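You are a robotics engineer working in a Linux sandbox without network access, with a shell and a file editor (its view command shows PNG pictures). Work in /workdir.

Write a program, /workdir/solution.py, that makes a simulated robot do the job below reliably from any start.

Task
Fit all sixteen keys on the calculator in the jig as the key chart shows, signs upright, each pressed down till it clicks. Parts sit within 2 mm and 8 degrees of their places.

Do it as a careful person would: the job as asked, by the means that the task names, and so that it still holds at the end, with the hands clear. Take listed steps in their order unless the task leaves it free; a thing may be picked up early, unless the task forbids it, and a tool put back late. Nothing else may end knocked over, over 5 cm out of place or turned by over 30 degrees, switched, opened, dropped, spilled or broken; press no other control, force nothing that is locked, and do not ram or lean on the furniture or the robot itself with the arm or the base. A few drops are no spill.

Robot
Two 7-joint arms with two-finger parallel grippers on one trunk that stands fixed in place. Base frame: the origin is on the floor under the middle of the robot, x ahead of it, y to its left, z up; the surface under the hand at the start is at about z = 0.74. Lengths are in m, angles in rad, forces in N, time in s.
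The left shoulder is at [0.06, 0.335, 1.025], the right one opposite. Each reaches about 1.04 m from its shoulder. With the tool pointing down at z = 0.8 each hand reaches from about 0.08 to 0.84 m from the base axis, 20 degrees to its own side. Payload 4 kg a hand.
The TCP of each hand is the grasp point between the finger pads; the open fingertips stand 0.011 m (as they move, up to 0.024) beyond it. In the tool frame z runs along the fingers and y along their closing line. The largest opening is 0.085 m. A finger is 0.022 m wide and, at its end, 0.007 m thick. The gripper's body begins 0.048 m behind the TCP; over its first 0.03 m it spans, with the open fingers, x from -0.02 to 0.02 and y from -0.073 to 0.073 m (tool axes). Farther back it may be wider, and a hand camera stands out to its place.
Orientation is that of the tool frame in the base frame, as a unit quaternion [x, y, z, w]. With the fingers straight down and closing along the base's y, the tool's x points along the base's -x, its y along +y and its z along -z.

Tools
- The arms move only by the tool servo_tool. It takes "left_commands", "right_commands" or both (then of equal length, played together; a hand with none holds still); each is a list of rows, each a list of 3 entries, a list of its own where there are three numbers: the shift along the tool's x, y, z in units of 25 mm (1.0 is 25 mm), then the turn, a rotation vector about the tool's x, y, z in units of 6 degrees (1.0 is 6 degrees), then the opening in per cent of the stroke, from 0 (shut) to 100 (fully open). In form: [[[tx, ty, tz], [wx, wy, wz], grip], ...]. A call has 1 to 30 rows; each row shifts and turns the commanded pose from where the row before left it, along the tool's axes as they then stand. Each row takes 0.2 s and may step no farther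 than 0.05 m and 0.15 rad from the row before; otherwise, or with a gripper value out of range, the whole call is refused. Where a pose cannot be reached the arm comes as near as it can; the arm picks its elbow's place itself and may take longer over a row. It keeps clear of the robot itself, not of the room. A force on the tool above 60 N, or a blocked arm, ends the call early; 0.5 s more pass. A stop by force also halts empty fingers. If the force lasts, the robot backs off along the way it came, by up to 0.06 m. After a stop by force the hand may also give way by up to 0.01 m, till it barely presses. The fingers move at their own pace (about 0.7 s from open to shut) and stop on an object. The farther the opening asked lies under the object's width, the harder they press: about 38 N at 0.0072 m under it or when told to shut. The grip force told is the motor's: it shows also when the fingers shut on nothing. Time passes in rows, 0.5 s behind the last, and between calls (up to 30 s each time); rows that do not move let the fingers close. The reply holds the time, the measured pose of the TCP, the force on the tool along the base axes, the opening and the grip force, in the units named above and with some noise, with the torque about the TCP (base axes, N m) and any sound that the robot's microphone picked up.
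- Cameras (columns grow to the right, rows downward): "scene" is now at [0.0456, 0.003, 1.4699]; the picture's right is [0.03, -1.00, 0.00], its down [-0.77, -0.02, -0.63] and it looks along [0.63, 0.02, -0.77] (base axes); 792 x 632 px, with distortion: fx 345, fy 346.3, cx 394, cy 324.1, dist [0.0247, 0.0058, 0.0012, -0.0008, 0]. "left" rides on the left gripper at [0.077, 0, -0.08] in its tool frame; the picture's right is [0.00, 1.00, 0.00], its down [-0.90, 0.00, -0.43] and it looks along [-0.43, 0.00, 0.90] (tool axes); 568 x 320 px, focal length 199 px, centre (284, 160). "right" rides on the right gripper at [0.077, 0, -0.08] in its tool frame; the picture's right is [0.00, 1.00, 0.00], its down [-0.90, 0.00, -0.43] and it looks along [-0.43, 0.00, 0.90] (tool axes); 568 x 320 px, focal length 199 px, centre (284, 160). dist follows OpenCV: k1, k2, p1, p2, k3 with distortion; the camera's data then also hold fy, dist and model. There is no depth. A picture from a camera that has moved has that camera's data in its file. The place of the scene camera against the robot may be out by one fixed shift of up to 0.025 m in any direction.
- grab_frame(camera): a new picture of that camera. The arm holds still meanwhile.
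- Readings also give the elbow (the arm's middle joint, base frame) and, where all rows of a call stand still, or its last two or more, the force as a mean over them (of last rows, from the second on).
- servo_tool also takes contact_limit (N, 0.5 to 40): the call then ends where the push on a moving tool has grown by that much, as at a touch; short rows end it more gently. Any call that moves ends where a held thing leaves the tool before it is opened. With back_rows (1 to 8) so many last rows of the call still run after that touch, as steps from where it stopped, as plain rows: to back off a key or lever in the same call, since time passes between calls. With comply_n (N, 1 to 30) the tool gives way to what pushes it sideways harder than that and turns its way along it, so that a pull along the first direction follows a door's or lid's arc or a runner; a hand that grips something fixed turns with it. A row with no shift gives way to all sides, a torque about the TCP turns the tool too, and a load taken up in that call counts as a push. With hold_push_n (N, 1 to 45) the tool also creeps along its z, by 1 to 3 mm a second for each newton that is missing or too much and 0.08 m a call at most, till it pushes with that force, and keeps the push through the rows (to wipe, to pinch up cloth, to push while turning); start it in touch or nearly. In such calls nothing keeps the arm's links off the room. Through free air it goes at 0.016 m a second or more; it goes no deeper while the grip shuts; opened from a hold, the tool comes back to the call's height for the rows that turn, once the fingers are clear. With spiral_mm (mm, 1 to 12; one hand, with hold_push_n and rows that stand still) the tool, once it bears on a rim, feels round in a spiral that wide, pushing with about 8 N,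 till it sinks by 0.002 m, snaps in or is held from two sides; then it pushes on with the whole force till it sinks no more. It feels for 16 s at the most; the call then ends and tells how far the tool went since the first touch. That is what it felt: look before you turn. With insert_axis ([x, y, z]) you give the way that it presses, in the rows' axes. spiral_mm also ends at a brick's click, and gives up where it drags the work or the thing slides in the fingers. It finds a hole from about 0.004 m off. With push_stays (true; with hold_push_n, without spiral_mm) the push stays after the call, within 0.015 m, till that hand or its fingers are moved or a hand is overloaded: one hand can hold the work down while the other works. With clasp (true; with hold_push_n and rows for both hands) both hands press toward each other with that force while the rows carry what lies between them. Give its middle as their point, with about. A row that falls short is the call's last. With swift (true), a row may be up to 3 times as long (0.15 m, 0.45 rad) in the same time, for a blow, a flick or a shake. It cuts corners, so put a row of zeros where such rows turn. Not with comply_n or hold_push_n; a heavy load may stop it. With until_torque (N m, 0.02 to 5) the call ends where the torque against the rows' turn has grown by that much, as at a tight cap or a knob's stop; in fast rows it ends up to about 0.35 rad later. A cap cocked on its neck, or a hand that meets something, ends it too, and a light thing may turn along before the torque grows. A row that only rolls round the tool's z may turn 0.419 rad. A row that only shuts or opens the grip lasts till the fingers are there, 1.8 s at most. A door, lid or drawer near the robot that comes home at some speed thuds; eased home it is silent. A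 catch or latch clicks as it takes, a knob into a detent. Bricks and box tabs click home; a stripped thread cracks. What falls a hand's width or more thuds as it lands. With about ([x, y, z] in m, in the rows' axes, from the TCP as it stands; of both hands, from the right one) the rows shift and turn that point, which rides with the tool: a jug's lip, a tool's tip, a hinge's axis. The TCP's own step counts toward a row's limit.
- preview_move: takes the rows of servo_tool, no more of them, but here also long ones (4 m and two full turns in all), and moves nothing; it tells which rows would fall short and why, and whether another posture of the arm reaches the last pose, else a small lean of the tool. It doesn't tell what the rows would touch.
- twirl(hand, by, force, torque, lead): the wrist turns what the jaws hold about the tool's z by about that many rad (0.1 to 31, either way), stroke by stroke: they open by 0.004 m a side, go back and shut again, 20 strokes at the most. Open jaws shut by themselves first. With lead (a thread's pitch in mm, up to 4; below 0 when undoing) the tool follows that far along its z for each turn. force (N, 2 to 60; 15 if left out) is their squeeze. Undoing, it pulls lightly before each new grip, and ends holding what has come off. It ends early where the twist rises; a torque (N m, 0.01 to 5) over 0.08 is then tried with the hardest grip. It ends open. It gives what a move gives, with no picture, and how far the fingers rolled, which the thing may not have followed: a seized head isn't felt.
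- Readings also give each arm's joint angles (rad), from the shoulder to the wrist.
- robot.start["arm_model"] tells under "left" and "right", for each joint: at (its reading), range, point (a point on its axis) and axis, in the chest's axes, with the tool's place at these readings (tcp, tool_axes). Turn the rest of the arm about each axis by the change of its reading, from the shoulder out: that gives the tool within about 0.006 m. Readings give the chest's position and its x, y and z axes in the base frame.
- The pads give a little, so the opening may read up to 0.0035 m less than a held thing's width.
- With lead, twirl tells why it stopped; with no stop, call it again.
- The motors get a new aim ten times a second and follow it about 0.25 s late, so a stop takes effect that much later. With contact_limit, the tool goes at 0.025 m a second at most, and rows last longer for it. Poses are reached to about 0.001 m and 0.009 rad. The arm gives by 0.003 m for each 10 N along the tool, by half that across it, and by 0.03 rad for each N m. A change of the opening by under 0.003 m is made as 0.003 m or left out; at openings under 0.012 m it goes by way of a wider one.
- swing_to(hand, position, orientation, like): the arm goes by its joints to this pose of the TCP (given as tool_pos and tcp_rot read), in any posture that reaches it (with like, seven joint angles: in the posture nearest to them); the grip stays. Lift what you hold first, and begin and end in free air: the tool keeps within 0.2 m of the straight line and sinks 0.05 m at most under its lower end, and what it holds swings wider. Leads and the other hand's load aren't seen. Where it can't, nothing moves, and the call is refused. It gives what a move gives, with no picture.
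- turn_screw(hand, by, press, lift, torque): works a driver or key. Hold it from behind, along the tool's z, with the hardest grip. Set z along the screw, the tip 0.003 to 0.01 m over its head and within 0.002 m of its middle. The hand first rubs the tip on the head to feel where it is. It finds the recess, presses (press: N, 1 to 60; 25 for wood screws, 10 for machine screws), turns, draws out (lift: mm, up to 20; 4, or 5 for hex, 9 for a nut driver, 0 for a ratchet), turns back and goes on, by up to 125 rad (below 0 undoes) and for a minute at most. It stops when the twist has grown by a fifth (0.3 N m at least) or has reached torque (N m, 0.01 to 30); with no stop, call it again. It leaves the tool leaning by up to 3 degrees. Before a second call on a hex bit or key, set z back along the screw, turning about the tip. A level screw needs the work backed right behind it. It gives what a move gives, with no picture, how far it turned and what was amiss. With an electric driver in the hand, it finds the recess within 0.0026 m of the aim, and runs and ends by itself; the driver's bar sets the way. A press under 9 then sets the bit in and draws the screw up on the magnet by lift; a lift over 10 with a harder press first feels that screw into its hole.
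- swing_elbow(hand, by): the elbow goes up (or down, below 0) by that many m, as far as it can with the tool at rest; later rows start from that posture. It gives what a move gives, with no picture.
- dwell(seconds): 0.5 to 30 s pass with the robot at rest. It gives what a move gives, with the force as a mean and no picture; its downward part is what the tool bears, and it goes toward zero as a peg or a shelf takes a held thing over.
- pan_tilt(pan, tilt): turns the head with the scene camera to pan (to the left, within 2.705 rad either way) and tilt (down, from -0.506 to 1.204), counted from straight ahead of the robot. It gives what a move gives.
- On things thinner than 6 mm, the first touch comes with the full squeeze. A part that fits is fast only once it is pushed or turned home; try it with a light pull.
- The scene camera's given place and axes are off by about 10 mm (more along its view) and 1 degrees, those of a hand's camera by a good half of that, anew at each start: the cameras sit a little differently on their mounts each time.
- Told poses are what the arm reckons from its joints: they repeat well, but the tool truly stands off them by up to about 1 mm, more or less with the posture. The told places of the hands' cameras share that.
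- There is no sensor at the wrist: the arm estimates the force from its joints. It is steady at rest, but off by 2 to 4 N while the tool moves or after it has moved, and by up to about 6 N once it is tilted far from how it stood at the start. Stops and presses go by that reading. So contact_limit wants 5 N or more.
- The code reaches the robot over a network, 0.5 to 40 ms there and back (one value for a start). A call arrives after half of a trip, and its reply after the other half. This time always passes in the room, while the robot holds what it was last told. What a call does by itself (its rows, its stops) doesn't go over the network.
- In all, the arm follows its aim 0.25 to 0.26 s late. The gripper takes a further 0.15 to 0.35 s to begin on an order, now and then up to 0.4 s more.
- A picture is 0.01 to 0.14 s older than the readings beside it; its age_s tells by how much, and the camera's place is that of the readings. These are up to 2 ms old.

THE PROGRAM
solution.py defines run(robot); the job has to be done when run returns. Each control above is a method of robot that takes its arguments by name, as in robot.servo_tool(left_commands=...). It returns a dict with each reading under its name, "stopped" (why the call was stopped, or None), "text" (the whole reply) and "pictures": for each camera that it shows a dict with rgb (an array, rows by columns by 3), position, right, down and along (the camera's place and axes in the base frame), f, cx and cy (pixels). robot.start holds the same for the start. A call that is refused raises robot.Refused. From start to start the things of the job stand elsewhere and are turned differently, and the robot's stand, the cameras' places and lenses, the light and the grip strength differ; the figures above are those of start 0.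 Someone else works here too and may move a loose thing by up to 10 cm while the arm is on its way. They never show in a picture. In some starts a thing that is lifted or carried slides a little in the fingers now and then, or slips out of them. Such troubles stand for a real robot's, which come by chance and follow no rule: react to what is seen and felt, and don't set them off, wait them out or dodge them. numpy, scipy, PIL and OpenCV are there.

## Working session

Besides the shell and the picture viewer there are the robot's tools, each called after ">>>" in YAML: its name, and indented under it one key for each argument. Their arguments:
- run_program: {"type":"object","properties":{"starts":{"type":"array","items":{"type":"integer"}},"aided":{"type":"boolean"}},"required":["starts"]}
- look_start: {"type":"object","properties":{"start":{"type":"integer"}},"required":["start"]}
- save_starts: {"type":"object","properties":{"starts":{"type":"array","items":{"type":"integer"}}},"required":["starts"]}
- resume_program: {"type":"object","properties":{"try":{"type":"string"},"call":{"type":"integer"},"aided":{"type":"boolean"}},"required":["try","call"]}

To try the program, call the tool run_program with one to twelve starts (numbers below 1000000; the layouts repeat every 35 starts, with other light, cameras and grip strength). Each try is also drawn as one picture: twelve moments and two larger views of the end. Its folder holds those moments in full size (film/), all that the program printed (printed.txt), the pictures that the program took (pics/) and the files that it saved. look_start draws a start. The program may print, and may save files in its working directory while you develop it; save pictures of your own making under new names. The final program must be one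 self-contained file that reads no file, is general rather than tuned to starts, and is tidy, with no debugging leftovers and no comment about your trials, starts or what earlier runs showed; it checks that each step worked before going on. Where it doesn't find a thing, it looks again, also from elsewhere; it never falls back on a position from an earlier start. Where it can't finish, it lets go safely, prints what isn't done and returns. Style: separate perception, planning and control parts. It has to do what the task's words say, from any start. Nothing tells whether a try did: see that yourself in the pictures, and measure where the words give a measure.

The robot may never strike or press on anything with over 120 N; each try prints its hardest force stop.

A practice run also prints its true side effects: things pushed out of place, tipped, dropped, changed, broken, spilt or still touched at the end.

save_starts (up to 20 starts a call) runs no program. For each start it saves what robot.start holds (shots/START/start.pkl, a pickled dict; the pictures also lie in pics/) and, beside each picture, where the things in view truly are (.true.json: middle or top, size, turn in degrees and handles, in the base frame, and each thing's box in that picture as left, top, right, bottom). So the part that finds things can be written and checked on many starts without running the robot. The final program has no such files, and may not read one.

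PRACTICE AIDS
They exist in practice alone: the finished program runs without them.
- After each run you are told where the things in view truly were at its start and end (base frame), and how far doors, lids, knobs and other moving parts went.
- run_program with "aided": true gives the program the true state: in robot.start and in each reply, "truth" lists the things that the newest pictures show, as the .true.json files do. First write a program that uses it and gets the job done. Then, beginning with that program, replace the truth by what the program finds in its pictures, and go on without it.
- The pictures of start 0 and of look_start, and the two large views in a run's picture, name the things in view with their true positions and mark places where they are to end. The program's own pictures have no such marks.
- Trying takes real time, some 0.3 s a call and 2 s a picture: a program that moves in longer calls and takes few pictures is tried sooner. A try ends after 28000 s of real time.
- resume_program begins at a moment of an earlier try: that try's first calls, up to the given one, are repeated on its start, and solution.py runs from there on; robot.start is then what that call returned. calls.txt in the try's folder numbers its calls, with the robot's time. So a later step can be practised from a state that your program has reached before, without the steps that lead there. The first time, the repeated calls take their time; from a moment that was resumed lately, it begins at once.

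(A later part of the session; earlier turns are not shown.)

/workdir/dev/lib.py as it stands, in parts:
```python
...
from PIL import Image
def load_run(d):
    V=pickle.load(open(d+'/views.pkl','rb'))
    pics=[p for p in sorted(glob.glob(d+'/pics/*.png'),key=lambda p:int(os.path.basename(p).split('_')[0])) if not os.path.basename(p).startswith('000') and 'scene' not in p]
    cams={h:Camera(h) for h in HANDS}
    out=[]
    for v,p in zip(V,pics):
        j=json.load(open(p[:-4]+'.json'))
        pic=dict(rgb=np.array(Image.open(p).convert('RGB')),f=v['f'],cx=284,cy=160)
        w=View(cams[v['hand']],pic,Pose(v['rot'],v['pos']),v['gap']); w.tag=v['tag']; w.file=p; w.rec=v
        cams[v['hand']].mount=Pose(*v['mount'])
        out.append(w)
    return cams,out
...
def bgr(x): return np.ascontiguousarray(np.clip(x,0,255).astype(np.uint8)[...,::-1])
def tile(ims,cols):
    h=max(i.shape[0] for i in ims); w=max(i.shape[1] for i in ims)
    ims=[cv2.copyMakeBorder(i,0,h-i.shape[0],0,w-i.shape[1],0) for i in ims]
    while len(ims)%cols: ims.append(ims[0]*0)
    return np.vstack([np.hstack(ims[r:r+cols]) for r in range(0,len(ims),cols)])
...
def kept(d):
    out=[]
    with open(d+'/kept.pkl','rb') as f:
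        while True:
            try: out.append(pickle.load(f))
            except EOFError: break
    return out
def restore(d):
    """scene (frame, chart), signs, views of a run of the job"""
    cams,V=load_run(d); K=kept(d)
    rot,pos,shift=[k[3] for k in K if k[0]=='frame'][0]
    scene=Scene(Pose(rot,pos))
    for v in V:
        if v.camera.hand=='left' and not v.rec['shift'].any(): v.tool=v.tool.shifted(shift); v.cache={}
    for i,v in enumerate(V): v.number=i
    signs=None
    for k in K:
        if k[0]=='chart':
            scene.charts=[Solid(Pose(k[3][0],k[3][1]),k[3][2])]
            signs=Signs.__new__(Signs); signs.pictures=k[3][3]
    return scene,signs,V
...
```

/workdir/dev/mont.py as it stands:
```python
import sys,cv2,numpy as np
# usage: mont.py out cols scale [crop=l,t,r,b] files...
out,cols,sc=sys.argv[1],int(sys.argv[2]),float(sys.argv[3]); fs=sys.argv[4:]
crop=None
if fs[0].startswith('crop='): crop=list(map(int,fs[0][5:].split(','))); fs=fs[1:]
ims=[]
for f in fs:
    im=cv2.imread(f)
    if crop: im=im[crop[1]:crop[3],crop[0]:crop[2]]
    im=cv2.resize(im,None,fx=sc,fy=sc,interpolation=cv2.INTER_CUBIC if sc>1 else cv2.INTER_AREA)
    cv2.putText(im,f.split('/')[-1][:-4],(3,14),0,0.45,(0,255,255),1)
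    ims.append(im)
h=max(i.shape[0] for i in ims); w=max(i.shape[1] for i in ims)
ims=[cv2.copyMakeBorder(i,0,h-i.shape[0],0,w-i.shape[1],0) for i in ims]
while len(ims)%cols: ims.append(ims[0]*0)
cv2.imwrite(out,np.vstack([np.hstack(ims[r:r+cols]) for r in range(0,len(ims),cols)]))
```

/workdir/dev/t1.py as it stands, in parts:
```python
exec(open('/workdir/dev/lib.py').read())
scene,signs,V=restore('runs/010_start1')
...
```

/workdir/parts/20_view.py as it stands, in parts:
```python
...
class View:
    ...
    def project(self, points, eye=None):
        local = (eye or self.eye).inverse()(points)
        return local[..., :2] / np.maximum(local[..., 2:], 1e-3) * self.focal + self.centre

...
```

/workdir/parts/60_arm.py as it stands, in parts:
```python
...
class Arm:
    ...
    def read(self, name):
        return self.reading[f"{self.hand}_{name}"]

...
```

```bash
cd /workdir && grep -v '   spot\|  trim' runs/011_start1/log.txt | cut -c1-210 | sed -n 14,150p
```

```text
  87.2 chart (64.7 234.1 111.2 y-1 t60) 1.0
  99.4 park right [-0.182, 0.403, -0.152, 1.899, 0.077, 0.843, 2.702]
 112.7 survey 26 views 17 keys ['(671.6 75.7 740.2 y-90 t0)', '(671.9 -274.4 740.2 y-90 t0)']
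 112.7 KEY (464.3 -175.9 760.2 y90 t0)
 144.9   study 31 (463.9 -175.6 760.2 y89 t0) ev 153.35 sh 0.59 newest 0.71
 144.9   read divide rev True lead 71.14 turn 19.25 like 0.99
 144.9   plan right seats 17.0 4.5 lean -0.0 -0.0 tip [ 0.    0.   -5.25] (681.2 -139.9 776.2 y-90 t0) [-0.347, 0.108, 0.045, 1.97, -0.01, 1.058, 2.337]
 144.9 park left [0.735, 1.086, -0.436, 0.941, 0.417, 1.197, 2.107]
 154.0   pregrasp 32 [ 0.49 -0.72  0.  ] 0.56 share 0.7 64.0
 154.0   read divide rev True lead 81.41 turn 1.71 like 0.98
 158.1   gripped 17.2 42.0 [-0.09  0.13 -0.23]
 159.4   held 33 [0.21 0.05 0.04] [0.04 0.05 0.04] 0.48 share 0.42
 165.7   slide score 0.96
 165.7   hover 34 [ 0.33 -0.13 -0.01] 0.08 slide [0. 0. 0.]
 167.8   push 2.73 [0.28 0.27] [-2.5, 0.8, 4.8]
 173.1 heard snap
 173.1   press -0.17 [-2.3, 1.9, 6.2] ['snap']
 173.8 FITTED divide 1
 173.8 KEY (447.2 -267.5 760.2 y15 t0)
 175.7   study 35 (447.2 -267.8 760.2 y16 t0) ev 149.59 sh 0.58 newest 0.5
 175.7   read plus rev False lead 55.05 turn 5.07 like 0.99
 175.7   plan right seats 22.0 4.5 lean 0.0 -0.0 tip [ 0.    0.   -5.42] (615.2 -139.9 776.2 y-90 t0) [0.668, 0.665, 0.742, 2.039, -0.7, 0.709, -0.859]
 183.3   pregrasp 36 [ 0.32  0.03 -0.  ] 0.42 share 0.7 60.63
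 183.3   read plus rev False lead 70.04 turn 4.65 like 0.99
 187.1   gripped 21.9 42.0 [-0.16  0.29  0.64]
 188.4   held 37 [-0.58 -0.   -0.05] [-0.52  0.   -0.05] 0.18 share 0.65
 193.1   slide score 0.99
 193.1   hover 38 [ 0.34 -0.64 -0.01] -0.05 slide [0. 0. 0.]
 195.2   push 3.04 [0.11 0.24] [-0.6, 0.8, 4.2]
 200.9 heard snap
 200.9   press -0.19 [-4.2, -2.0, 9.3] ['snap']
 201.7 FITTED plus 2
 201.7 KEY (491.4 -78.3 760.2 y33 t0)
 203.1   study 39 (491.3 -78.3 760.2 y32 t0) ev 191.38 sh 0.8 newest 0.8
 203.1   read clear rev False lead 220.16 turn 229.49 like 0.99
 203.1   plan right seats 22.0 4.5 lean 0.0 -0.0 tip [ 0.    0.   -5.42] (615.1 -58.9 776.2 y-90 t0) [0.672, 0.738, 0.229, 1.649, -0.213, 0.778, 0.168]
 207.9   pregrasp 40 [0.42 0.16 0.  ] 0.6 share 0.76 61.09
 207.9   read clear rev False lead 274.67 turn 285.56 like 0.99
 211.9   gripped 21.9 41.7 [0.64 0.79 0.04]
 213.2   held 41 [ 0.15 -0.    0.06] [ 0.17 -0.    0.06] 0.04 share 0.8
 218.0   slide score 0.97
 218.0   hover 42 [ 0.22 -0.23 -0.01] 0.05 slide [0. 0. 0.]
 220.1   push 3.54 [-0.83  0.67] [-3.5, 1.2, 3.1]
 225.5 heard snap
 225.5   press -0.06 [-3.4, -0.2, 7.9] ['snap']
 226.3 FITTED clear 3
 226.3 KEY (495.3 15.8 760.2 y168 t0)
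 227.8   study 43 (495.7 15.9 760.2 y169 t0) ev 221.21 sh 0.88 newest 0.91
 227.8   read zero rev True lead 107.3 turn 0.03 like 0.98
 227.8   plan right seats 17.0 4.5 lean 0.0 -0.0 tip [ 0.    0.   -5.25] (615.2 -85.9 776.2 y-90 t0) [0.831, 0.841, 0.29, 1.424, -0.267, 0.913, -0.197]
 231.7   pregrasp 44 [ 0.41 -0.29  0.  ] 0.32 share 0.88 59.29
 231.7   read zero rev False lead 146.15 turn 9.15 like 0.99
 235.7   gripped 16.8 41.9 [-0.55 -0.34  0.17]
 237.2   held 45 [ 0.08 -0.06  0.  ] [-0.13 -0.06  0.  ] 0.59 share 0.64
 242.1   slide score 0.97
 242.1   hover 46 [ 0.41  0.09 -0.  ] -0.22 slide [0. 0. 0.]
 248.1   push 4.01 [0.27 0.46] [-1.7, 1.1, 3.3]
 253.3 heard snap
 253.3   press -0.02 [-2.2, 2.3, 8.6] ['snap']
 254.1 FITTED zero 4
 254.1 KEY (507.4 -158.5 760.2 y16 t0)
 255.9   study 47 (507.3 -158.4 760.2 y16 t0) ev 214.01 sh 0.86 newest 0.86
 255.9   read five rev True lead 193.47 turn 183.73 like 0.98
 255.9   plan right seats 17.0 4.5 lean 0.0 -0.0 tip [ 0.    0.   -5.25] (659.2 -85.9 776.2 y-90 t0) [0.339, 0.702, -0.04, 1.717, 0.044, 0.721, 1.107]
 260.3   pregrasp 48 [ 0.62 -0.37  0.  ] 0.08 share 0.92 58.94
 260.3   read five rev False lead 203.1 turn 189.17 like 0.98
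 264.3   gripped 17.2 41.8 [ 0.54 -0.44 -0.13]
 265.6   held 49 [-0.41 -0.   -0.06] [-0.58  0.   -0.06] 0.49 share 0.69
 269.3   slide score 0.96
 269.3   hover 50 [ 0.22 -0.11 -0.01] -0.19 slide [0. 0. 0.]
 271.6   push 3.23 [0.07 0.29] [-1.6, 1.2, 4.5]
 277.9 heard snap
 277.9   press 0.13 [-2.2, 0.2, 8.2] ['snap']
 278.8 FITTED five 5
 278.8 KEY (542.2 -86.2 760.2 y165 t0)
 280.0   study 51 (542.4 -86.3 760.2 y165 t0) ev 100.22 sh 0.41 newest -0.89
 285.0   study 52 (543.8 -94.8 754.7 y10 t60) ev -94.01 sh -0.82 newest -0.78
 288.8   study 53 (546.7 -95.3 754.7 y90 t60) ev -145.18 sh -0.86 newest -0.92
 288.8 SETBACK no readable key at [ 0.54 -0.09  0.75]
 305.7 park right [-0.223, 0.37, -0.265, 1.963, 0.127, 0.824, 2.651]
 319.8 survey 12 views 11 keys ['(672.0 75.8 740.2 y-90 t0)', '(672.3 -274.6 740.2 y-90 t0)']
 319.8 KEY (510.2 210.4 760.2 y41 t0)
 351.9   study 66 (510.2 210.5 760.2 y41 t0) ev 230.11 sh 0.9 newest 0.91
 351.9   read eight rev False lead 81.08 turn 38.78 like 0.98
 351.9   plan right seats 22.0 4.5 lean 0.0 -0.0 tip [ 0.    0.   -5.42] (681.2 -85.9 776.2 y-90 t0) [-0.429, 0.119, -0.054, 1.96, 0.01, 1.065, 2.313]
 351.9 park left [0.045, 0.714, -0.33, 1.754, 0.325, 0.73, 2.433]
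 360.4   pregrasp 67 [ 0.42 -0.86  0.  ] 0.62 share 0.9 60.8
 360.4   read eight rev False lead 111.91 turn 51.2 like 0.98
 364.4   gripped 21.9 42.0 [ 0.32 -0.29 -0.26]
 365.8   held 68 [0.07 0.   0.02] [-0.09  0.    0.02] 0.46 share 0.87
 370.9   slide score 0.97
 370.9   hover 69 [ 0.1   0.19 -0.01] -0.06 slide [0. 0. 0.]
 375.2   push 4.01 [0.09 0.13] [-2.5, 0.2, 2.1]
 380.3 heard snap
 380.3   press -0.01 [-3.8, 0.7, 10.0] ['snap']
 381.0 FITTED eight 6
 381.0 KEY (569.9 -149.4 760.2 y162 t0)
 382.5   study 70 (570.0 -149.4 760.2 y161 t0) ev 207.48 sh 0.81 newest 0.83
 382.5   read three rev True lead 86.42 turn 119.85 like 0.98
 382.5   plan right seats 17.0 4.5 lean -0.0 -0.0 tip [-4.    0.   -5.25] (637.2 -112.9 776.2 y-90 t0) [0.426, 0.803, 0.154, 1.485, -0.145, 0.864, -0.279]
 387.8   pregrasp 71 [ 0.27 -0.25  0.  ] 0.37 share 0.84 59.25
 387.8   read three rev False lead 120.42 turn 165.94 like 0.98
 391.6   gripped 17.2 41.9 [ 0.23 -0.01 -0.23]
 392.9   held 72 [-0.14 -0.09 -0.03] [-0.32 -0.09 -0.03] 0.52 share 0.65
 396.5   slide score 0.97
 396.5   hover 73 [ 0.26  0.55 -0.01] -0.1 slide [0. 0. 0.]
 401.6   push 2.58 [-0.41  0.09] [-2.4, 2.2, 3.4]
 408.2 heard snap
 408.2   press -0.02 [-0.6, 2.7, 7.6] ['snap']
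 409.1 FITTED three 7
 409.1 KEY (611.4 -387.4 760.2 y24 t0)
 411.1   study 74 (611.4 -387.7 760.2 y25 t0) ev 223.87 sh 0.86 newest 0.88
 411.1   read six rev True lead 111.67 turn 140.87 like 0.98
 411.1   plan right seats 17.0 4.5 lean -0.0 -0.0 tip [ 0.    0.   -5.25] (659.2 -112.9 776.2 y-90 t0) [0.265, 0.908, 0.693, 1.452, -0.642, 1.012, -1.833]
 423.3   pregrasp 75 [-0.16 -0.15  0.  ] 0.62 share 0.92 59.29
 423.3   read six rev False lead 127.04 turn 166.16 like 0.98
 430.0   gripped 17.2 42.1 [ 0.63 -0.34  0.27]
 431.3   held 76 [ 0.5  -0.05  0.08] [ 0.38 -0.05  0.08] 0.33 share 0.67
 434.7   slide score 0.73
 434.7   hover 77 [-0.03 -0.21 -0.01] -0.01 slide [4.75 1.5  0.  ]
 436.9   push 2.37 [ 0.46 -0.13] [-2.5, 0.6, 2.7]
 443.3 heard snap
 443.3   press 0.04 [-3.0, 2.8, 7.0] ['snap']
 444.1 FITTED six 8
 444.1 KEY (671.9 -6.6 760.2 y149 t0)
 445.3   study 78 (671.9 -6.8 760.2 y149 t0) ev 118.26 sh 0.46 newest 0.35
 445.3   read times rev False lead 139.76 turn 8.91 like 0.99
 445.3   plan right seats 22.0 4.5 lean 0.0 -0.0 tip [ 0.    0.   -5.42] (659.2 -139.9 776.2 y-90 t0) [0.438, 1.182, -0.176, 0.642, 0.173, 1.326, 1.08]
 454.8   pregrasp 79 [ 0.49 -0.02 -0.  ] 1.11 share 0.72 60.25
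 454.8   read times rev False lead 198.55 turn 15.7 like 0.99
 460.2   gripped 21.9 41.4 [-0.28  0.    0.24]
 461.5   held 80 [-0.03  0.    0.03] [0.09 0.   0.03] 0.34 share 0.62
 466.6   slide score 0.99
 466.6   hover 81 [ 0.29 -0.44  0.  ] -0.02 slide [0. 0. 0.]
 470.9   push 3.03 [-0.15  0.35] [-2.2, -0.7, 3.7]
 476.6 heard snap
 476.6   press -0.06 [-2.6, 3.7, 7.0] ['snap']
```

View /workdir/runs/011_start1/film.png

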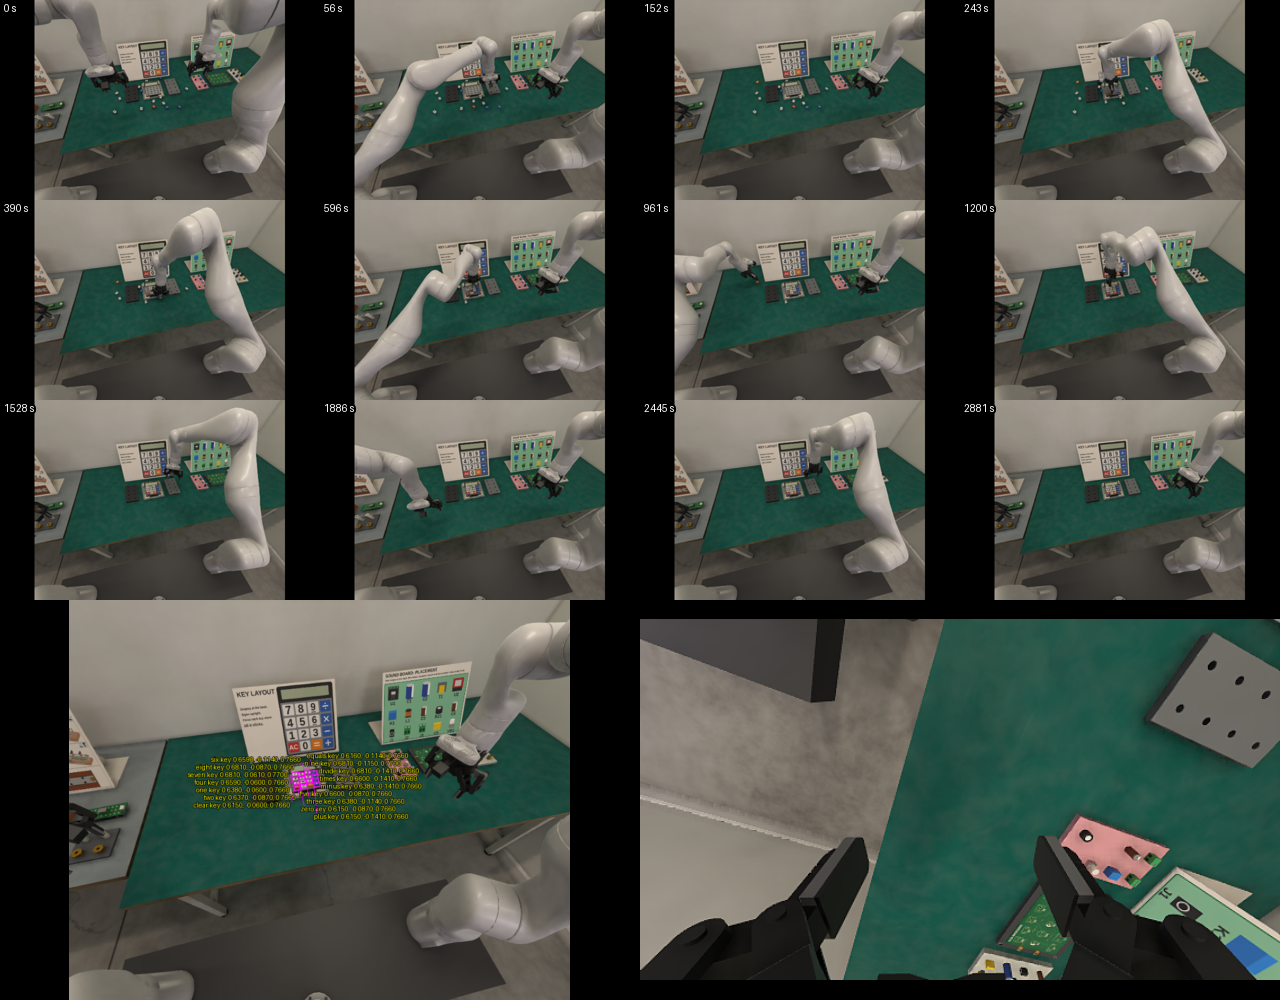

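```bash
cd /workdir && ls runs/011_start1/pics/*.png | wc -l; ls -la --time-style=full-iso runs/011_start1 | cut -c20-; ls -la --time-style=full-iso runs/011_start1/pics/*.png | awk '{print $7,$9}' | sed -n '1~40p'; for d in runs/009* runs/010*; do stat -c '%y %n' $d/solution.py $d/film.png; done; head -5 runs/011_start1/calls.txt | cut -c1-200; nproc; uptime
```

```text
415

 agent    4096 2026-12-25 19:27:42.767949264 +0000 .
 agent    4096 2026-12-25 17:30:55.743653719 +0000 ..
 agent   40433 1970-01-01 00:00:00.000000000 +0000 calls.txt
 agent    4096 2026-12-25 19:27:42.347949246 +0000 film
 agent 1201738 1970-01-01 00:00:00.000000000 +0000 film.png
 agent  129376 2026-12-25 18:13:14.099900643 +0000 kept.pkl
 agent  126690 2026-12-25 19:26:15.459945581 +0000 log.txt
 agent   36864 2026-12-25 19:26:09.746305837 +0000 pics
 agent     670 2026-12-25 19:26:15.459945581 +0000 printed.txt
 agent   99351 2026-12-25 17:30:55.751217275 +0000 solution.py
 agent  115892 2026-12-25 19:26:09.763945341 +0000 views.pkl
00:00:00.000000000 runs/011_start1/pics/000_left.png
00:00:00.000000000 runs/011_start1/pics/1052_left.png
00:00:00.000000000 runs/011_start1/pics/117_left.png
00:00:00.000000000 runs/011_start1/pics/1307_right.png
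00:00:00.000000000 runs/011_start1/pics/1438_left.png
00:00:00.000000000 runs/011_start1/pics/1566_left.png
00:00:00.000000000 runs/011_start1/pics/1700_left.png
00:00:00.000000000 runs/011_start1/pics/336_right.png
00:00:00.000000000 runs/011_start1/pics/586_right.png
00:00:00.000000000 runs/011_start1/pics/775_left.png
00:00:00.000000000 runs/011_start1/pics/947_left.png
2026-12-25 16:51:45.078724945 +0000 runs/009_start12/solution.py
1970-01-01 00:00:00.000000000 +0000 runs/009_start12/film.png
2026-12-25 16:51:46.640278062 +0000 runs/009_start24/solution.py
1970-01-01 00:00:00.000000000 +0000 runs/009_start24/film.png
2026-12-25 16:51:50.467498429 +0000 runs/009_start4/solution.py
1970-01-01 00:00:00.000000000 +0000 runs/009_start4/film.png
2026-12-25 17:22:09.458707082 +0000 runs/010_start1/solution.py
1970-01-01 00:00:00.000000000 +0000 runs/010_start1/film.png
1 2.5 s servo_tool
2 9.1 s servo_tool
3 11.0 s servo_tool
4 13.7 s servo_tool
5 13.8 s grab_frame
2
 19:28:25 up  3:11,  0 users,  load average: 0.17, 0.36, 0.54
```

```bash
cd /workdir && grep -v '   spot\|  trim' runs/011_start1/log.txt | cut -c1-180 | sed -n 151,262p | grep -v 'read \|slide score\|KEY\|park'; grep -n 'survey\|SETBACK' runs/011_start1/log.txt | cut -c1-80 | tail -28; grep -c spot runs/011_start1/log.txt; tail -17 runs/011_start1/log.txt
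```

```text
 477.5 FITTED times 9
 479.1   study 82 (781.1 -67.2 760.2 y94 t0) ev 212.14 sh 0.79 newest 0.89
 479.1   plan right relay 22.0 4.5 lean -10.0 -10.0 tip [ 0.   -0.76 -9.33] (458.1 10.5 760.2 y45 t0) [0.36, 1.234, 0.045, 0.52, -0.047, 1.215, -0.377]
 484.3   pregrasp 83 [ 0.37  0.11 -0.  ] 0.45 share 0.93 59.21
 488.4   gripped 21.9 41.8 [-0.29 -0.07  0.52]
 489.7   held 84 [0.06 0.   0.03] [-0.06 -0.    0.01] 0.34 share 0.71
 496.2   put (457.9 10.8 759.6 y45 t0) [-2.0, 1.0, 1.7]
 500.8   study 85 (457.1 11.2 748.7 y-134 t176) ev 59.74 sh 0.75 newest 0.75
 504.1   study 86 (458.1 10.7 760.2 y45 t0) ev 116.39 sh 0.91 newest 0.9
 504.1   plan right seats 17.0 4.5 lean 0.0 -0.0 tip [ 0.    0.   -5.25] (659.1 -58.9 776.2 y-90 t0) [0.6, 0.787, -0.182, 1.546, 0.18, 0.822, -0.155]
 506.4   pregrasp 87 [0.34 0.04 0.  ] 0.47 share 0.89 64.13
 510.3   gripped 17.2 41.9 [ 0.29 -0.33 -0.33]
 511.6   held 88 [ 0.06 -0.03  0.03] [-0.01 -0.03  0.03] 0.19 share 0.68
 516.7   hover 89 [ 0.52 -0.76 -0.01] 0.01 slide [-0.25  0.    0.  ]
 522.0   push 3.73 [-0.28  0.06] [-1.9, 1.8, 2.3]
 528.5 heard snap
 528.5   press -0.13 [-0.8, 1.0, 8.0] ['snap']
 529.2 FITTED four 10
 530.9   study 90 (788.3 -199.7 760.2 y38 t0) ev 142.86 sh 0.53 newest 0.55
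 530.9   plan right seats 17.0 4.5 lean -8.0 -8.0 tip [ 1.64  0.   -3.73] (637.2 -139.9 776.2 y-90 t0) [0.229, 1.241, 0.251, 0.499, -0.25, 1.328, -1.086]
 537.5   pregrasp 91 [-0.14  0.15  0.  ] 0.76 share 0.55 59.01
 541.3   gripped 16.8 41.4 [ 0.44 -0.02 -0.52]
 542.6   held 92 [0.02 0.   0.  ] [-0.02 -0.   -0.01] 0.14 share 0.42
 547.8   hover 93 [ 0.58 -0.31 -0.  ] 0.01 slide [0. 0. 0.]
 553.1   push 3.6 [-0.29 -0.02] [-3.9, 0.3, 4.8]
 559.2 heard snap
 559.2   press -0.37 [-2.9, 0.0, 9.4] ['snap']
 560.0 FITTED minus 11
 568.8   study 94 (627.3 173.5 760.2 y16 t0) ev 220.93 sh 0.9 newest 0.93
 568.8   plan left seats 22.0 4.5 lean -12.0 -12.0 tip [ 0.   -1.52 -3.13] (681.2 -112.9 776.2 y-90 t0) [0.145, 0.92, -0.253, 1.264, 0.246, 0.99, 2.155]
 574.1   pregrasp 95 [ 0.54 -0.35 -0.  ] 0.39 share 0.92 60.14
 578.1   gripped 21.9 41.9 [-0.17 -0.55 -0.02]
 579.5   held 96 [-0.4   0.   -0.03] [-0.24  0.   -0.  ] 0.47 share 0.91
 583.5   hover 97 [-0.02  0.1  -0.  ] 0.04 slide [0. 0. 0.]
 588.8   push 2.71 [0.37 0.07] [-1.4, 0.6, 1.2]
 595.1   press 5.4 [-2.0, 4.1, 10.5] []
 596.0   press 5.09 [-3.4, 5.2, 15.2] []
 596.9   press 4.69 [-4.8, 6.4, 19.4] []
 600.2 SETBACK a key does not go home
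 631.3 survey 12 views 5 keys ['(672.4 -274.6 740.2 y-90 t0)', '(671.5 75.9 740.2 y-90 t0)']
 666.8   study 110 (692.0 197.1 760.2 y138 t0) ev 233.6 sh 0.88 newest 0.94
 666.8   plan left seats 22.0 4.5 lean -8.0 -8.0 tip [ 0.    1.66 -3.89] (681.1 -58.9 776.2 y-90 t0) [0.223, 1.035, 0.03, 0.96, -0.024, 1.152, 2.335]
 675.4   pregrasp 111 [ 0.43  0.16 -0.  ] 0.13 share 0.91 60.0
 680.0   gripped 21.9 41.7 [-0.04 -0.33 -0.36]
 681.3   held 112 [ 0.09 -0.    0.06] [ 0.14 -0.    0.07] 0.14 share 0.83
 684.4   hover 113 [ 0.05 -0.33 -0.  ] -0.12 slide [0. 0. 0.]
 689.5   push 3.45 [ 0.03 -0.11] [-2.9, 1.2, 1.8]
 695.7   press 4.83 [-3.0, 2.8, 9.7] []
 696.7   press 4.63 [-3.4, 3.4, 14.5] []
 697.6   press 4.23 [-5.4, 4.8, 20.1] []
 701.4 SETBACK a key does not go home
 729.6 survey 12 views 4 keys ['(671.6 76.0 740.2 y-90 t0)', '(672.3 -274.5 740.2 y-90 t0)']
 918.7   study 141 (721.2 7.9 760.2 y157 t0) ev 217.38 sh 0.84 newest 0.92
 918.7   plan right seats 22.0 4.5 lean -8.0 -8.0 tip [ 0.    1.66 -3.89] (637.2 -85.9 776.2 y-90 t0) [-0.538, 0.122, -0.171, 1.957, 0.021, 1.065, 2.297]
 928.9   pregrasp 142 [ 0.48 -0.68  0.  ] 0.09 share 0.9 60.43
 933.6   gripped 21.9 42.0 [-0.38  0.53 -1.26]
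 935.0   held 143 [-0.17  0.    0.01] [-0.11 -0.    0.02] 0.18 share 0.65
 939.5   hover 144 [ 0.38 -0.57 -0.01] -0.0 slide [0. 0. 0.]
 941.6   push 2.92 [0.32 0.29] [0.2, 1.3, 3.3]
 947.9 heard snap
 947.9   press 0.15 [-0.1, 3.4, 7.1] ['snap']
 948.6 FITTED two 12
 956.5   study 145 (822.5 191.1 760.2 y132 t0) ev 204.82 sh 0.76 newest 0.83
 956.5   plan left relay 17.0 4.5 lean -20.0 -20.0 tip [ -1.94   0.   -10.33] (458.1 10.5 760.2 y45 t0) [0.197, 1.262, 0.099, 0.456, -0.103, 1.25, 1.972]
 961.2   pregrasp 146 [ 0.41 -0.01 -0.  ] 0.53 share 0.87 55.62
 965.4   gripped 16.8 41.5 [-0.16  0.04  0.3 ]
 966.7   held 147 [0.35 0.   0.11] [0.24 0.   0.07] 0.36 share 0.61
 972.6   put (458.7 10.4 760.3 y45 t0) [-1.1, -0.3, 1.5]
 977.6   study 148 (460.0 10.9 748.9 y44 t176) ev 57.12 sh 0.73 newest 0.73
 980.9   study 149 (459.0 10.5 760.2 y44 t0) ev 108.9 sh 0.85 newest 0.81
 980.9   plan left seats 17.0 4.5 lean -4.0 -4.0 tip [ 0.82  0.   -4.49] (615.2 -112.9 776.2 y-90 t0) [0.86, 0.768, 0.304, 1.6, -0.288, 0.817, 0.646]
 985.3   pregrasp 150 [-0.15  0.05  0.  ] 0.75 share 0.85 58.37
 990.0   gripped 16.8 41.7 [-0.41 -0.1   0.07]
 991.4   held 151 [ 0.19 -0.03  0.05] [ 0.05 -0.03  0.04] 0.4 share 0.7
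 996.7   hover 152 [ 0.08 -0.07 -0.01] 0.03 slide [0. 0. 0.]
53: 112.7 survey 26 views 17 keys ['(671.6 75.7 740.2 y-90 t0)', '(671.9 -274.4 
147: 288.8 SETBACK no readable key at [ 0.54 -0.09  0.75]
186: 319.8 survey 12 views 11 keys ['(672.0 75.8 740.2 y-90 t0)', '(672.3 -274.6
345: 600.2 SETBACK a key does not go home
380: 631.3 survey 12 views 5 keys ['(672.4 -274.6 740.2 y-90 t0)', '(671.5 75.9 
403: 701.4 SETBACK a key does not go home
429: 729.6 survey 12 views 4 keys ['(671.6 76.0 740.2 y-90 t0)', '(672.3 -274.5 
622:1083.1 SETBACK no hand can look at [ 0.97 -0.29  0.75]
652:1110.2 survey 12 views 0 keys ['(671.9 76.0 740.2 y-90 t0)', '(672.2 -274.6 
766:1317.1 SETBACK no grip for the key at [ 0.68 -0.12  0.78]
785:1362.2 survey 12 views 3 keys ['(671.7 75.8 740.2 y-90 t0)', '(672.3 -274.7 
791:1414.7 SETBACK no readable key at [ 0.93 -0.33  0.75]
816:1447.6 survey 12 views 0 keys ['(671.5 76.1 740.2 y-90 t0)', '(672.3 -274.5 
886:1577.9 SETBACK no grip for the key at [ 0.68 -0.06  0.78]
916:1610.7 survey 12 views 0 keys ['(671.9 75.8 740.2 y-90 t0)', '(672.4 -274.9 
939:1710.8 SETBACK no grip for the key at [ 0.68 -0.12  0.78]
956:1753.0 survey 12 views 1 keys ['(671.7 76.0 740.2 y-90 t0)', '(672.2 -274.6 
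964:1822.2 SETBACK no readable key at [ 0.97 -0.32  0.75]
994:1856.3 survey 12 views 0 keys ['(672.0 75.9 740.2 y-90 t0)', '(672.4 -274.9 
1108:2062.3 SETBACK no grip for the key at [ 0.68 -0.12  0.78]
1129:2105.6 survey 12 views 0 keys ['(672.3 -274.6 740.2 y-90 t0)', '(671.6 75.9
1243:2312.5 SETBACK no grip for the key at [ 0.68 -0.12  0.78]
1264:2351.2 survey 12 views 0 keys ['(671.7 75.8 740.2 y-90 t0)', '(672.2 -274.7
1404:2560.5 survey 12 views 0 keys ['(672.0 75.8 740.2 y-90 t0)', '(672.3 -274.6
1517:2767.1 SETBACK no grip for the key at [ 0.68 -0.12  0.78]
1536:2809.3 survey 12 views 2 keys ['(671.4 75.7 740.2 y-90 t0)', '(672.2 -274.5
1542:2862.7 SETBACK no readable key at [ 0.92 -0.32  0.75]
1068
2876.6 check seven seven False 99.84 98.34 0.98
2876.6 check eight eight False 117.44 79.5 0.98
2876.6 check nine one True 1.82 3.15 0.45
2876.6 check divide divide True 68.06 18.05 0.99
2876.6 check four four False 177.78 208.49 0.98
2876.6 check five five False 129.09 119.96 0.98
2876.6 check six six False 103.94 143.62 0.97
2876.6 check times times False 175.08 13.64 0.99
2876.6 check one one False 173.49 125.41 0.98
2876.6 check two two False 135.73 128.53 0.98
2876.6 check three three False 106.86 151.17 0.98
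2876.6 check minus minus False 149.95 20.11 0.99
2876.6 check clear clear False 211.16 217.41 0.99
2876.6 check zero zero False 119.84 23.53 0.98
2876.6 check equals equals True 127.38 6.77 0.98
2876.6 check plus plus True 39.97 2.6 0.99
2881.4 END [(0, 0), (0, 2)]
```

```bash
cd /workdir && for d in runs/00[3-9]* runs/010*; do echo $d $(stat -c '%y' $d/solution.py | cut -c12-19) $(stat -c '%y' $d/printed.txt | cut -c12-19) $(stat -c '%y' $d | cut -c12-19) $(tail -1 $d/calls.txt) pics $(ls $d/pics/*.png | wc -l); done; free -m; python3 - <<'EOF'
import re
L=[l.split() for l in open('/workdir/runs/011_start1/calls.txt')]
from collections import Counter
print(Counter(l[3] for l in L))
print(Counter(l[3] for l in L if float(l[1])<1050))
EOF
grep -v '   spot' runs/011_start1/log.txt | cut -c1-150 | awk '$1>=254.1 && $1<=278.8'; awk '$2>=254 && $2<=279' runs/011_start1/calls.txt | tr '\n' ';'
```

```text
runs/003_start4 16:25:36 pics 3
runs/004_start12 16:26:49 16:26:54 16:27:00 3 4.9 s grab_frame pics 4
runs/005_start12 16:27:40 16:28:21 16:28:30 34 36.6 s grab_frame pics 14
runs/006_start12 16:31:45 16:33:20 16:33:33 66 72.6 s grab_frame pics 31
runs/007_start12 16:37:35 16:39:50 16:40:00 101 95.9 s grab_frame pics 12
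runs/008_start12 16:43:28 16:45:20 16:45:26 73 97.7 s grab_frame pics 6
runs/009_start12 16:51:45 16:53:17 16:53:24 66 86.4 s servo_tool pics 30
runs/009_start24 16:51:46 16:53:00 16:53:06 49 70.1 s grab_frame pics 23
runs/009_start4 16:51:50 16:53:23 16:53:30 66 90.6 s servo_tool pics 30
runs/010_start1 17:22:09 17:27:39 17:28:05 200 183.2 s servo_tool pics 34
               total        used        free      shared  buff/cache   available
Mem:            3984         248        3814          13          92        3736
Swap:              0           0           0
Counter({'servo_tool': 753, 'preview_move': 491, 'grab_frame': 412})
Counter({'servo_tool': 437, 'preview_move': 179, 'grab_frame': 159})
 254.1 FITTED zero 4
 254.1 KEY (507.4 -158.5 760.2 y16 t0)
 255.9   study 47 (507.3 -158.4 760.2 y16 t0) ev 214.01 sh 0.86 newest 0.86
 255.9   read five rev True lead 193.47 turn 183.73 like 0.98
 255.9   plan right seats 17.0 4.5 lean 0.0 -0.0 tip [ 0.    0.   -5.25] (659.2 -85.9 776.2 y-90 t0) [0.339, 0.702, -0.04, 1.717, 0.044, 0.721, 1.107]
 260.3   pregrasp 48 [ 0.62 -0.37  0.  ] 0.08 share 0.92 58.94
 260.3   read five rev False lead 203.1 turn 189.17 like 0.98
 261.2    trim [0.05 0.7  0.13]
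 262.8    trim [-0.45  0.4   0.13]
 264.3   gripped 17.2 41.8 [ 0.54 -0.44 -0.13]
 265.6   held 49 [-0.41 -0.   -0.06] [-0.58  0.   -0.06] 0.49 share 0.69
 269.3   slide score 0.96
 269.3   hover 50 [ 0.22 -0.11 -0.01] -0.19 slide [0. 0. 0.]
 270.3    trim [ 0.13 -0.09  0.23]
 271.6   push 3.23 [0.07 0.29] [-1.6, 1.2, 4.5]
 277.9 heard snap
 277.9   press 0.13 [-2.2, 0.2, 8.2] ['snap']
 278.8 FITTED five 5
 278.8 KEY (542.2 -86.2 760.2 y165 t0)
213 254.1 s servo_tool;214 254.2 s preview_move;215 255.9 s servo_tool;216 255.9 s grab_frame;217 258.0 s preview_move;218 260.3 s servo_tool;219 260.4 s grab_frame;220 261.2 s servo_tool;221 262.8 s servo_tool;222 264.3 s servo_tool;223 265.6 s servo_tool;224 265.6 s grab_frame;225 265.7 s preview_move;226 268.4 s servo_tool;227 269.3 s servo_tool;228 269.4 s grab_frame;229 270.3 s servo_tool;230 271.6 s servo_tool;231 272.9 s servo_tool;232 273.9 s servo_tool;233 275.4 s servo_tool;234 276.1 s servo_tool;235 277.9 s servo_tool;236 278.8 s servo_tool;237 278.9 s preview_move;stat: cannot statx 'runs/003_start4/solution.py': No such file or directory
stat: cannot statx 'runs/003_start4/printed.txt': No such file or directory
tail: cannot open 'runs/003_start4/calls.txt' for reading: No such file or directory
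```

```bash
cd /workdir && grep -v '   spot' runs/011_start1/log.txt | cut -c1-150 | awk '($1>=574 && $1<=601)||($1>=680 && $1<=702)'; grep -v '   spot\|trim\|slide sc' runs/011_start1/log.txt | cut -c1-170 | awk '($1>=996 && $1<=1084)'; ls runs/011_start1/film; P=($(ls runs/011_start1/pics/*.png | grep -v '/000' | sort -t/ -k4 -n)); echo ${P[97]} ${P[113]} ${P[411]}; python3 dev/mont.py v/m.png 3 2.2 crop=150,40,420,260 ${P[97]} ${P[113]} ${P[144]} ${P[409]} ${P[410]} ${P[411]}
```

```text
 574.1   pregrasp 95 [ 0.54 -0.35 -0.  ] 0.39 share 0.92 60.14
 574.1   read nine rev False lead 101.15 turn 138.25 like 0.97
 575.1    trim [-0.57 -0.41  0.53]
 576.6    trim [0.23 0.49 0.33]
 578.1   gripped 21.9 41.9 [-0.17 -0.55 -0.02]
 579.5   held 96 [-0.4   0.   -0.03] [-0.24  0.   -0.  ] 0.47 share 0.91
 583.5   slide score 0.99
 583.5   hover 97 [-0.02  0.1  -0.  ] 0.04 slide [0. 0. 0.]
 584.3    trim [-0.19 -0.57 -0.38]
 585.1    trim [ 1.21  1.03 -0.48]
 585.9    trim [-0.99  0.13  0.32]
 586.8    trim [ 0.11 -0.37 -0.48]
 588.8   push 2.71 [0.37 0.07] [-1.4, 0.6, 1.2]
 595.1   press 5.4 [-2.0, 4.1, 10.5] []
 596.0   press 5.09 [-3.4, 5.2, 15.2] []
 596.9   press 4.69 [-4.8, 6.4, 19.4] []
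 600.2 SETBACK a key does not go home
 680.0   gripped 21.9 41.7 [-0.04 -0.33 -0.36]
 681.3   held 112 [ 0.09 -0.    0.06] [ 0.14 -0.    0.07] 0.14 share 0.83
 684.4   slide score 0.95
 684.4   hover 113 [ 0.05 -0.33 -0.  ] -0.12 slide [0. 0. 0.]
 685.2    trim [ 0.01 -0.29  0.74]
 686.0    trim [ 0.2  -0.47  0.24]
 686.7    trim [0.3  0.53 0.14]
 687.4    trim [0.3  0.53 0.04]
 689.5   push 3.45 [ 0.03 -0.11] [-2.9, 1.2, 1.8]
 695.7   press 4.83 [-3.0, 2.8, 9.7] []
 696.7   press 4.63 [-3.4, 3.4, 14.5] []
 697.6   press 4.23 [-5.4, 4.8, 20.1] []
 701.4 SETBACK a key does not go home
 996.7   hover 152 [ 0.08 -0.07 -0.01] 0.03 slide [0. 0. 0.]
 999.5   push 4.04 [-0.16  0.04] [-0.8, -2.1, 1.6]
1005.8 heard snap
1005.8   press 0.04 [-2.4, 1.8, 5.7] ['snap']
1006.7 FITTED equals 13
1006.7 KEY (555.0 -21.3 753.3 y-2 t55)
1008.0   study 153 (555.0 -21.2 753.1 y179 t54) ev 214.21 sh 0.8 newest 0.82
1013.2   study 154 (555.2 -21.2 752.8 y178 t54) ev 265.79 sh 0.79 newest 0.71
1021.0   study 155 (555.2 -21.2 752.7 y-2 t54) ev 317.54 sh 0.78 newest 0.76
1027.0   study 156 (555.1 -21.2 752.8 y178 t54) ev 367.35 sh 0.78 newest 0.77
1027.0   plan left relay 22.0 4.5 lean 10.0 -44.14 tip [-0.   -4.12 -9.25] (478.1 -9.5 760.2 y135 t0) [1.037, 1.105, 0.953, 1.192, -0.867, 1.25, -1.772]
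1032.7   pregrasp 157 [ 0.   -0.24 -0.01] 0.34 share 0.82 59.28
1036.5   gripped 21.9 42.0 [-0.27  0.26 -0.22]
1037.9   held 158 [-0.27  0.   -0.02] [-0.33 -0.   -0.08] 0.24 share 0.78
1043.0   put (477.9 -10.1 760.0 y135 t0) [-0.5, 0.3, 0.3]
1045.6 KEY (477.9 -10.1 760.0 y135 t0)
1045.6 park left [1.648, 1.293, 1.175, 1.442, -0.4, 1.009, -1.484]
1054.4   study 159 (477.4 -9.4 760.2 y135 t0) ev 58.96 sh 0.9 newest 0.9
1057.7   study 160 (477.4 -9.6 760.2 y135 t0) ev 114.94 sh 0.89 newest 0.87
1057.7   read one rev False lead 92.88 turn 65.68 like 0.97
1057.7   plan left seats 22.0 4.5 lean 0.0 -0.0 tip [ 0.    0.   -5.42] (637.1 -58.9 776.2 y-90 t0) [0.829, 0.813, 0.257, 1.487, -0.246, 0.876, 0.984]
1060.6   pregrasp 161 [ 0.19 -0.32 -0.  ] 0.97 share 0.89 60.57
1060.6   read one rev False lead 130.77 turn 92.77 like 0.97
1064.3   gripped 21.9 41.5 [ 0.49 -0.14 -0.66]
1065.6   held 162 [-0.8   0.   -0.08] [-0.72 -0.   -0.08] 0.24 share 0.85
1070.7   hover 163 [ 0.16  0.14 -0.02] -0.06 slide [0. 0. 0.]
1073.0   push 3.41 [ 0.12 -0.37] [-1.0, 0.6, 3.1]
1078.5 heard snap
1078.5   press 0.27 [-3.8, 1.1, 6.7] ['snap']
1079.3 FITTED one 14
1079.3 KEY (972.1 -290.6 760.7 y78 t31)
1079.3 park left [0.733, 1.183, 0.565, 0.607, -0.525, 1.429, -0.421]
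1083.1 SETBACK no hand can look at [ 0.97 -0.29  0.75]
00_0s.png
01_56s.png
02_152s.png
03_243s.png
04_390s.png
05_596s.png
06_961s.png
07_1200s.png
08_1528s.png
09_1886s.png
10_2445s.png
11_2881s.png
runs/011_start1/pics/529_left.png runs/011_start1/pics/606_left.png runs/011_start1/pics/1722_right.png
```

View /workdir/v/m.png

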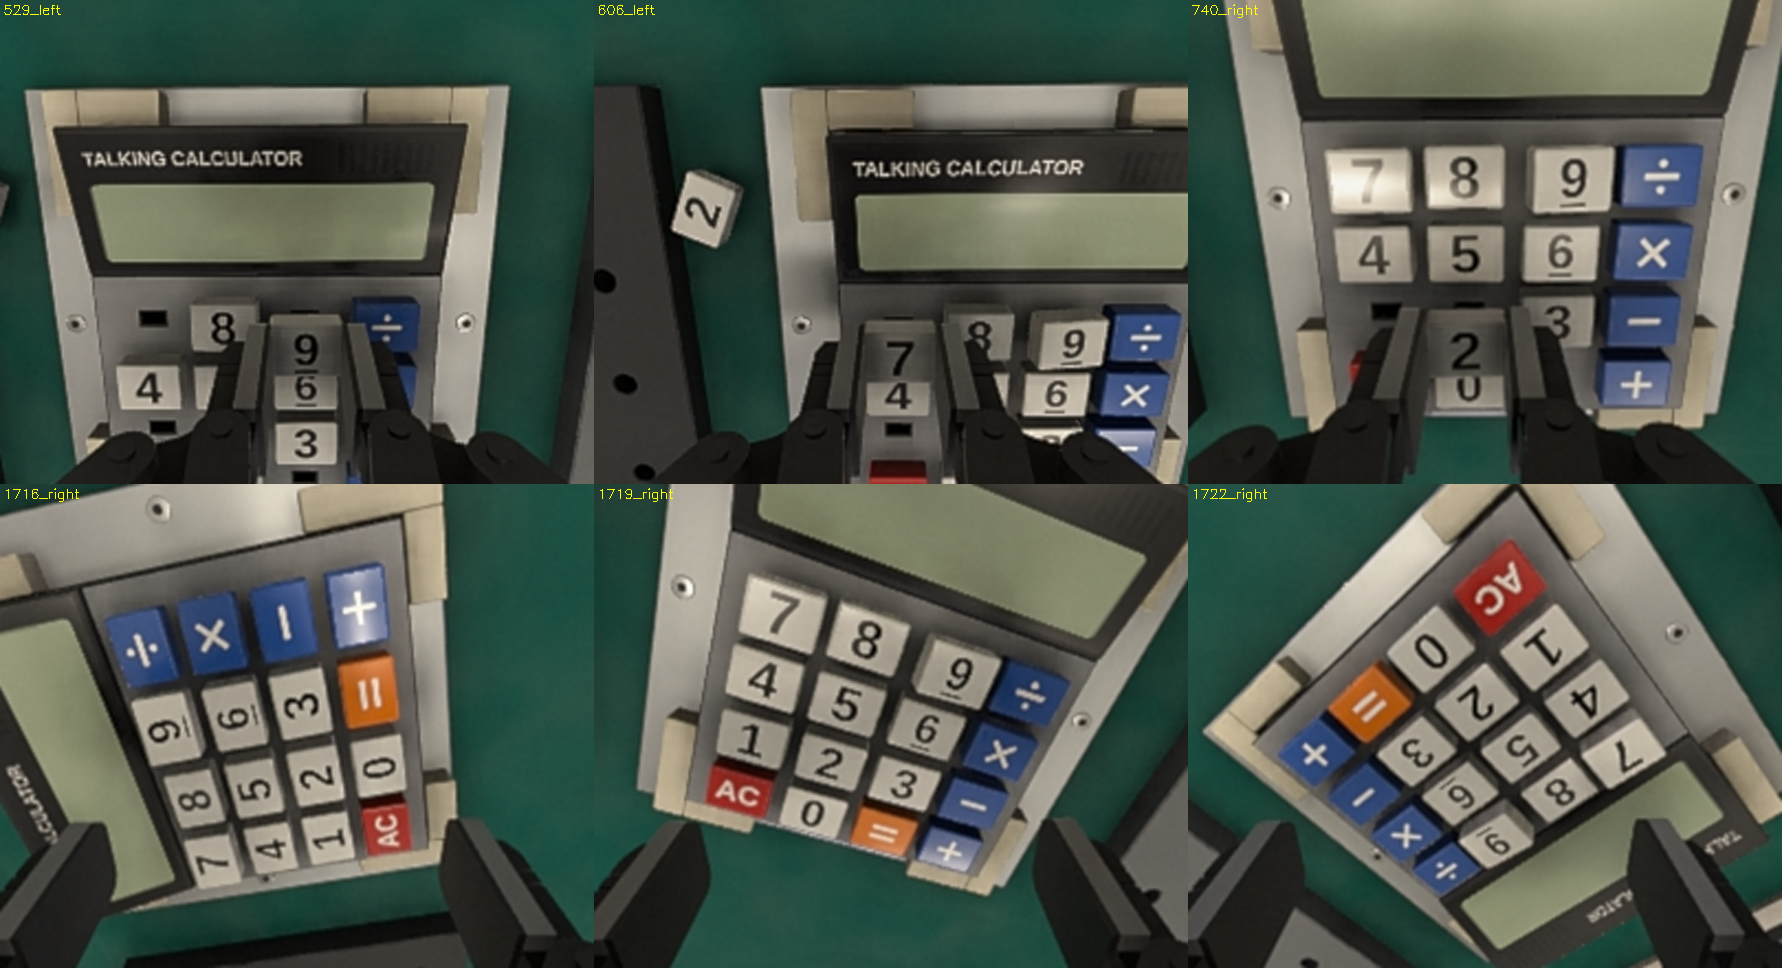

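```bash
cd /workdir && cat > dev/t2.py <<'EOF'
exec(open('/workdir/dev/lib.py').read())
scene,signs,V=restore('runs/011_start1') if 0 else (None,None,None)
EOF
python3 - <<'EOF'
s=open('/workdir/dev/lib.py').read()
s=s.replace("def load_run(d):","def load_run(d,only=None):").replace("    for v,p in zip(V,pics):\n","    for n,(v,p) in enumerate(zip(V,pics)):\n        if only is not None and n not in only: continue\n")
s=s.replace("w.tag=v['tag'];","w.tag=v['tag']; w.number=n;").replace("def restore(d):","def restore(d,only=None):").replace("cams,V=load_run(d); K=kept(d)","cams,V=load_run(d,only); K=kept(d)").replace("    for i,v in enumerate(V): v.number=i\n","")
s+='''
def crop(v,point,half=40,sc=4,label=''):
    p=np.round(v.project(np.asarray(point))).astype(int)
    im=cv2.copyMakeBorder(bgr(v.rgb),300,300,300,300,0)
    p=np.clip(p,-250,[800,570])
    c=cv2.resize(im[300+p[1]-half:300+p[1]+half,300+p[0]-half:300+p[0]+half],None,fx=sc,fy=sc,interpolation=cv2.INTER_CUBIC)
    cv2.putText(c,'%d %s %s'%(v.number,v.tag,label),(3,14),0,0.45,(0,255,255),1)
    return c,p-half
'''
open('/workdir/dev/lib.py','w').write(s)
EOF
cat > dev/t2.py <<'EOF'
exec(open('/workdir/dev/lib.py').read())
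scene,signs,V=restore('runs/011_start1',[39,42,43,46,47,48,50,51,76,77])
ims=[crop(v,(0.548,-0.055,0.75),90,2)[0] for v in V[:8]]+[crop(v,v.tool((0,0,0.02)),45,4)[0] for v in V[8:]]
cv2.imwrite('v/m.png',tile(ims,5))
EOF
python3 dev/t2.py
```

```text
(no output)
```

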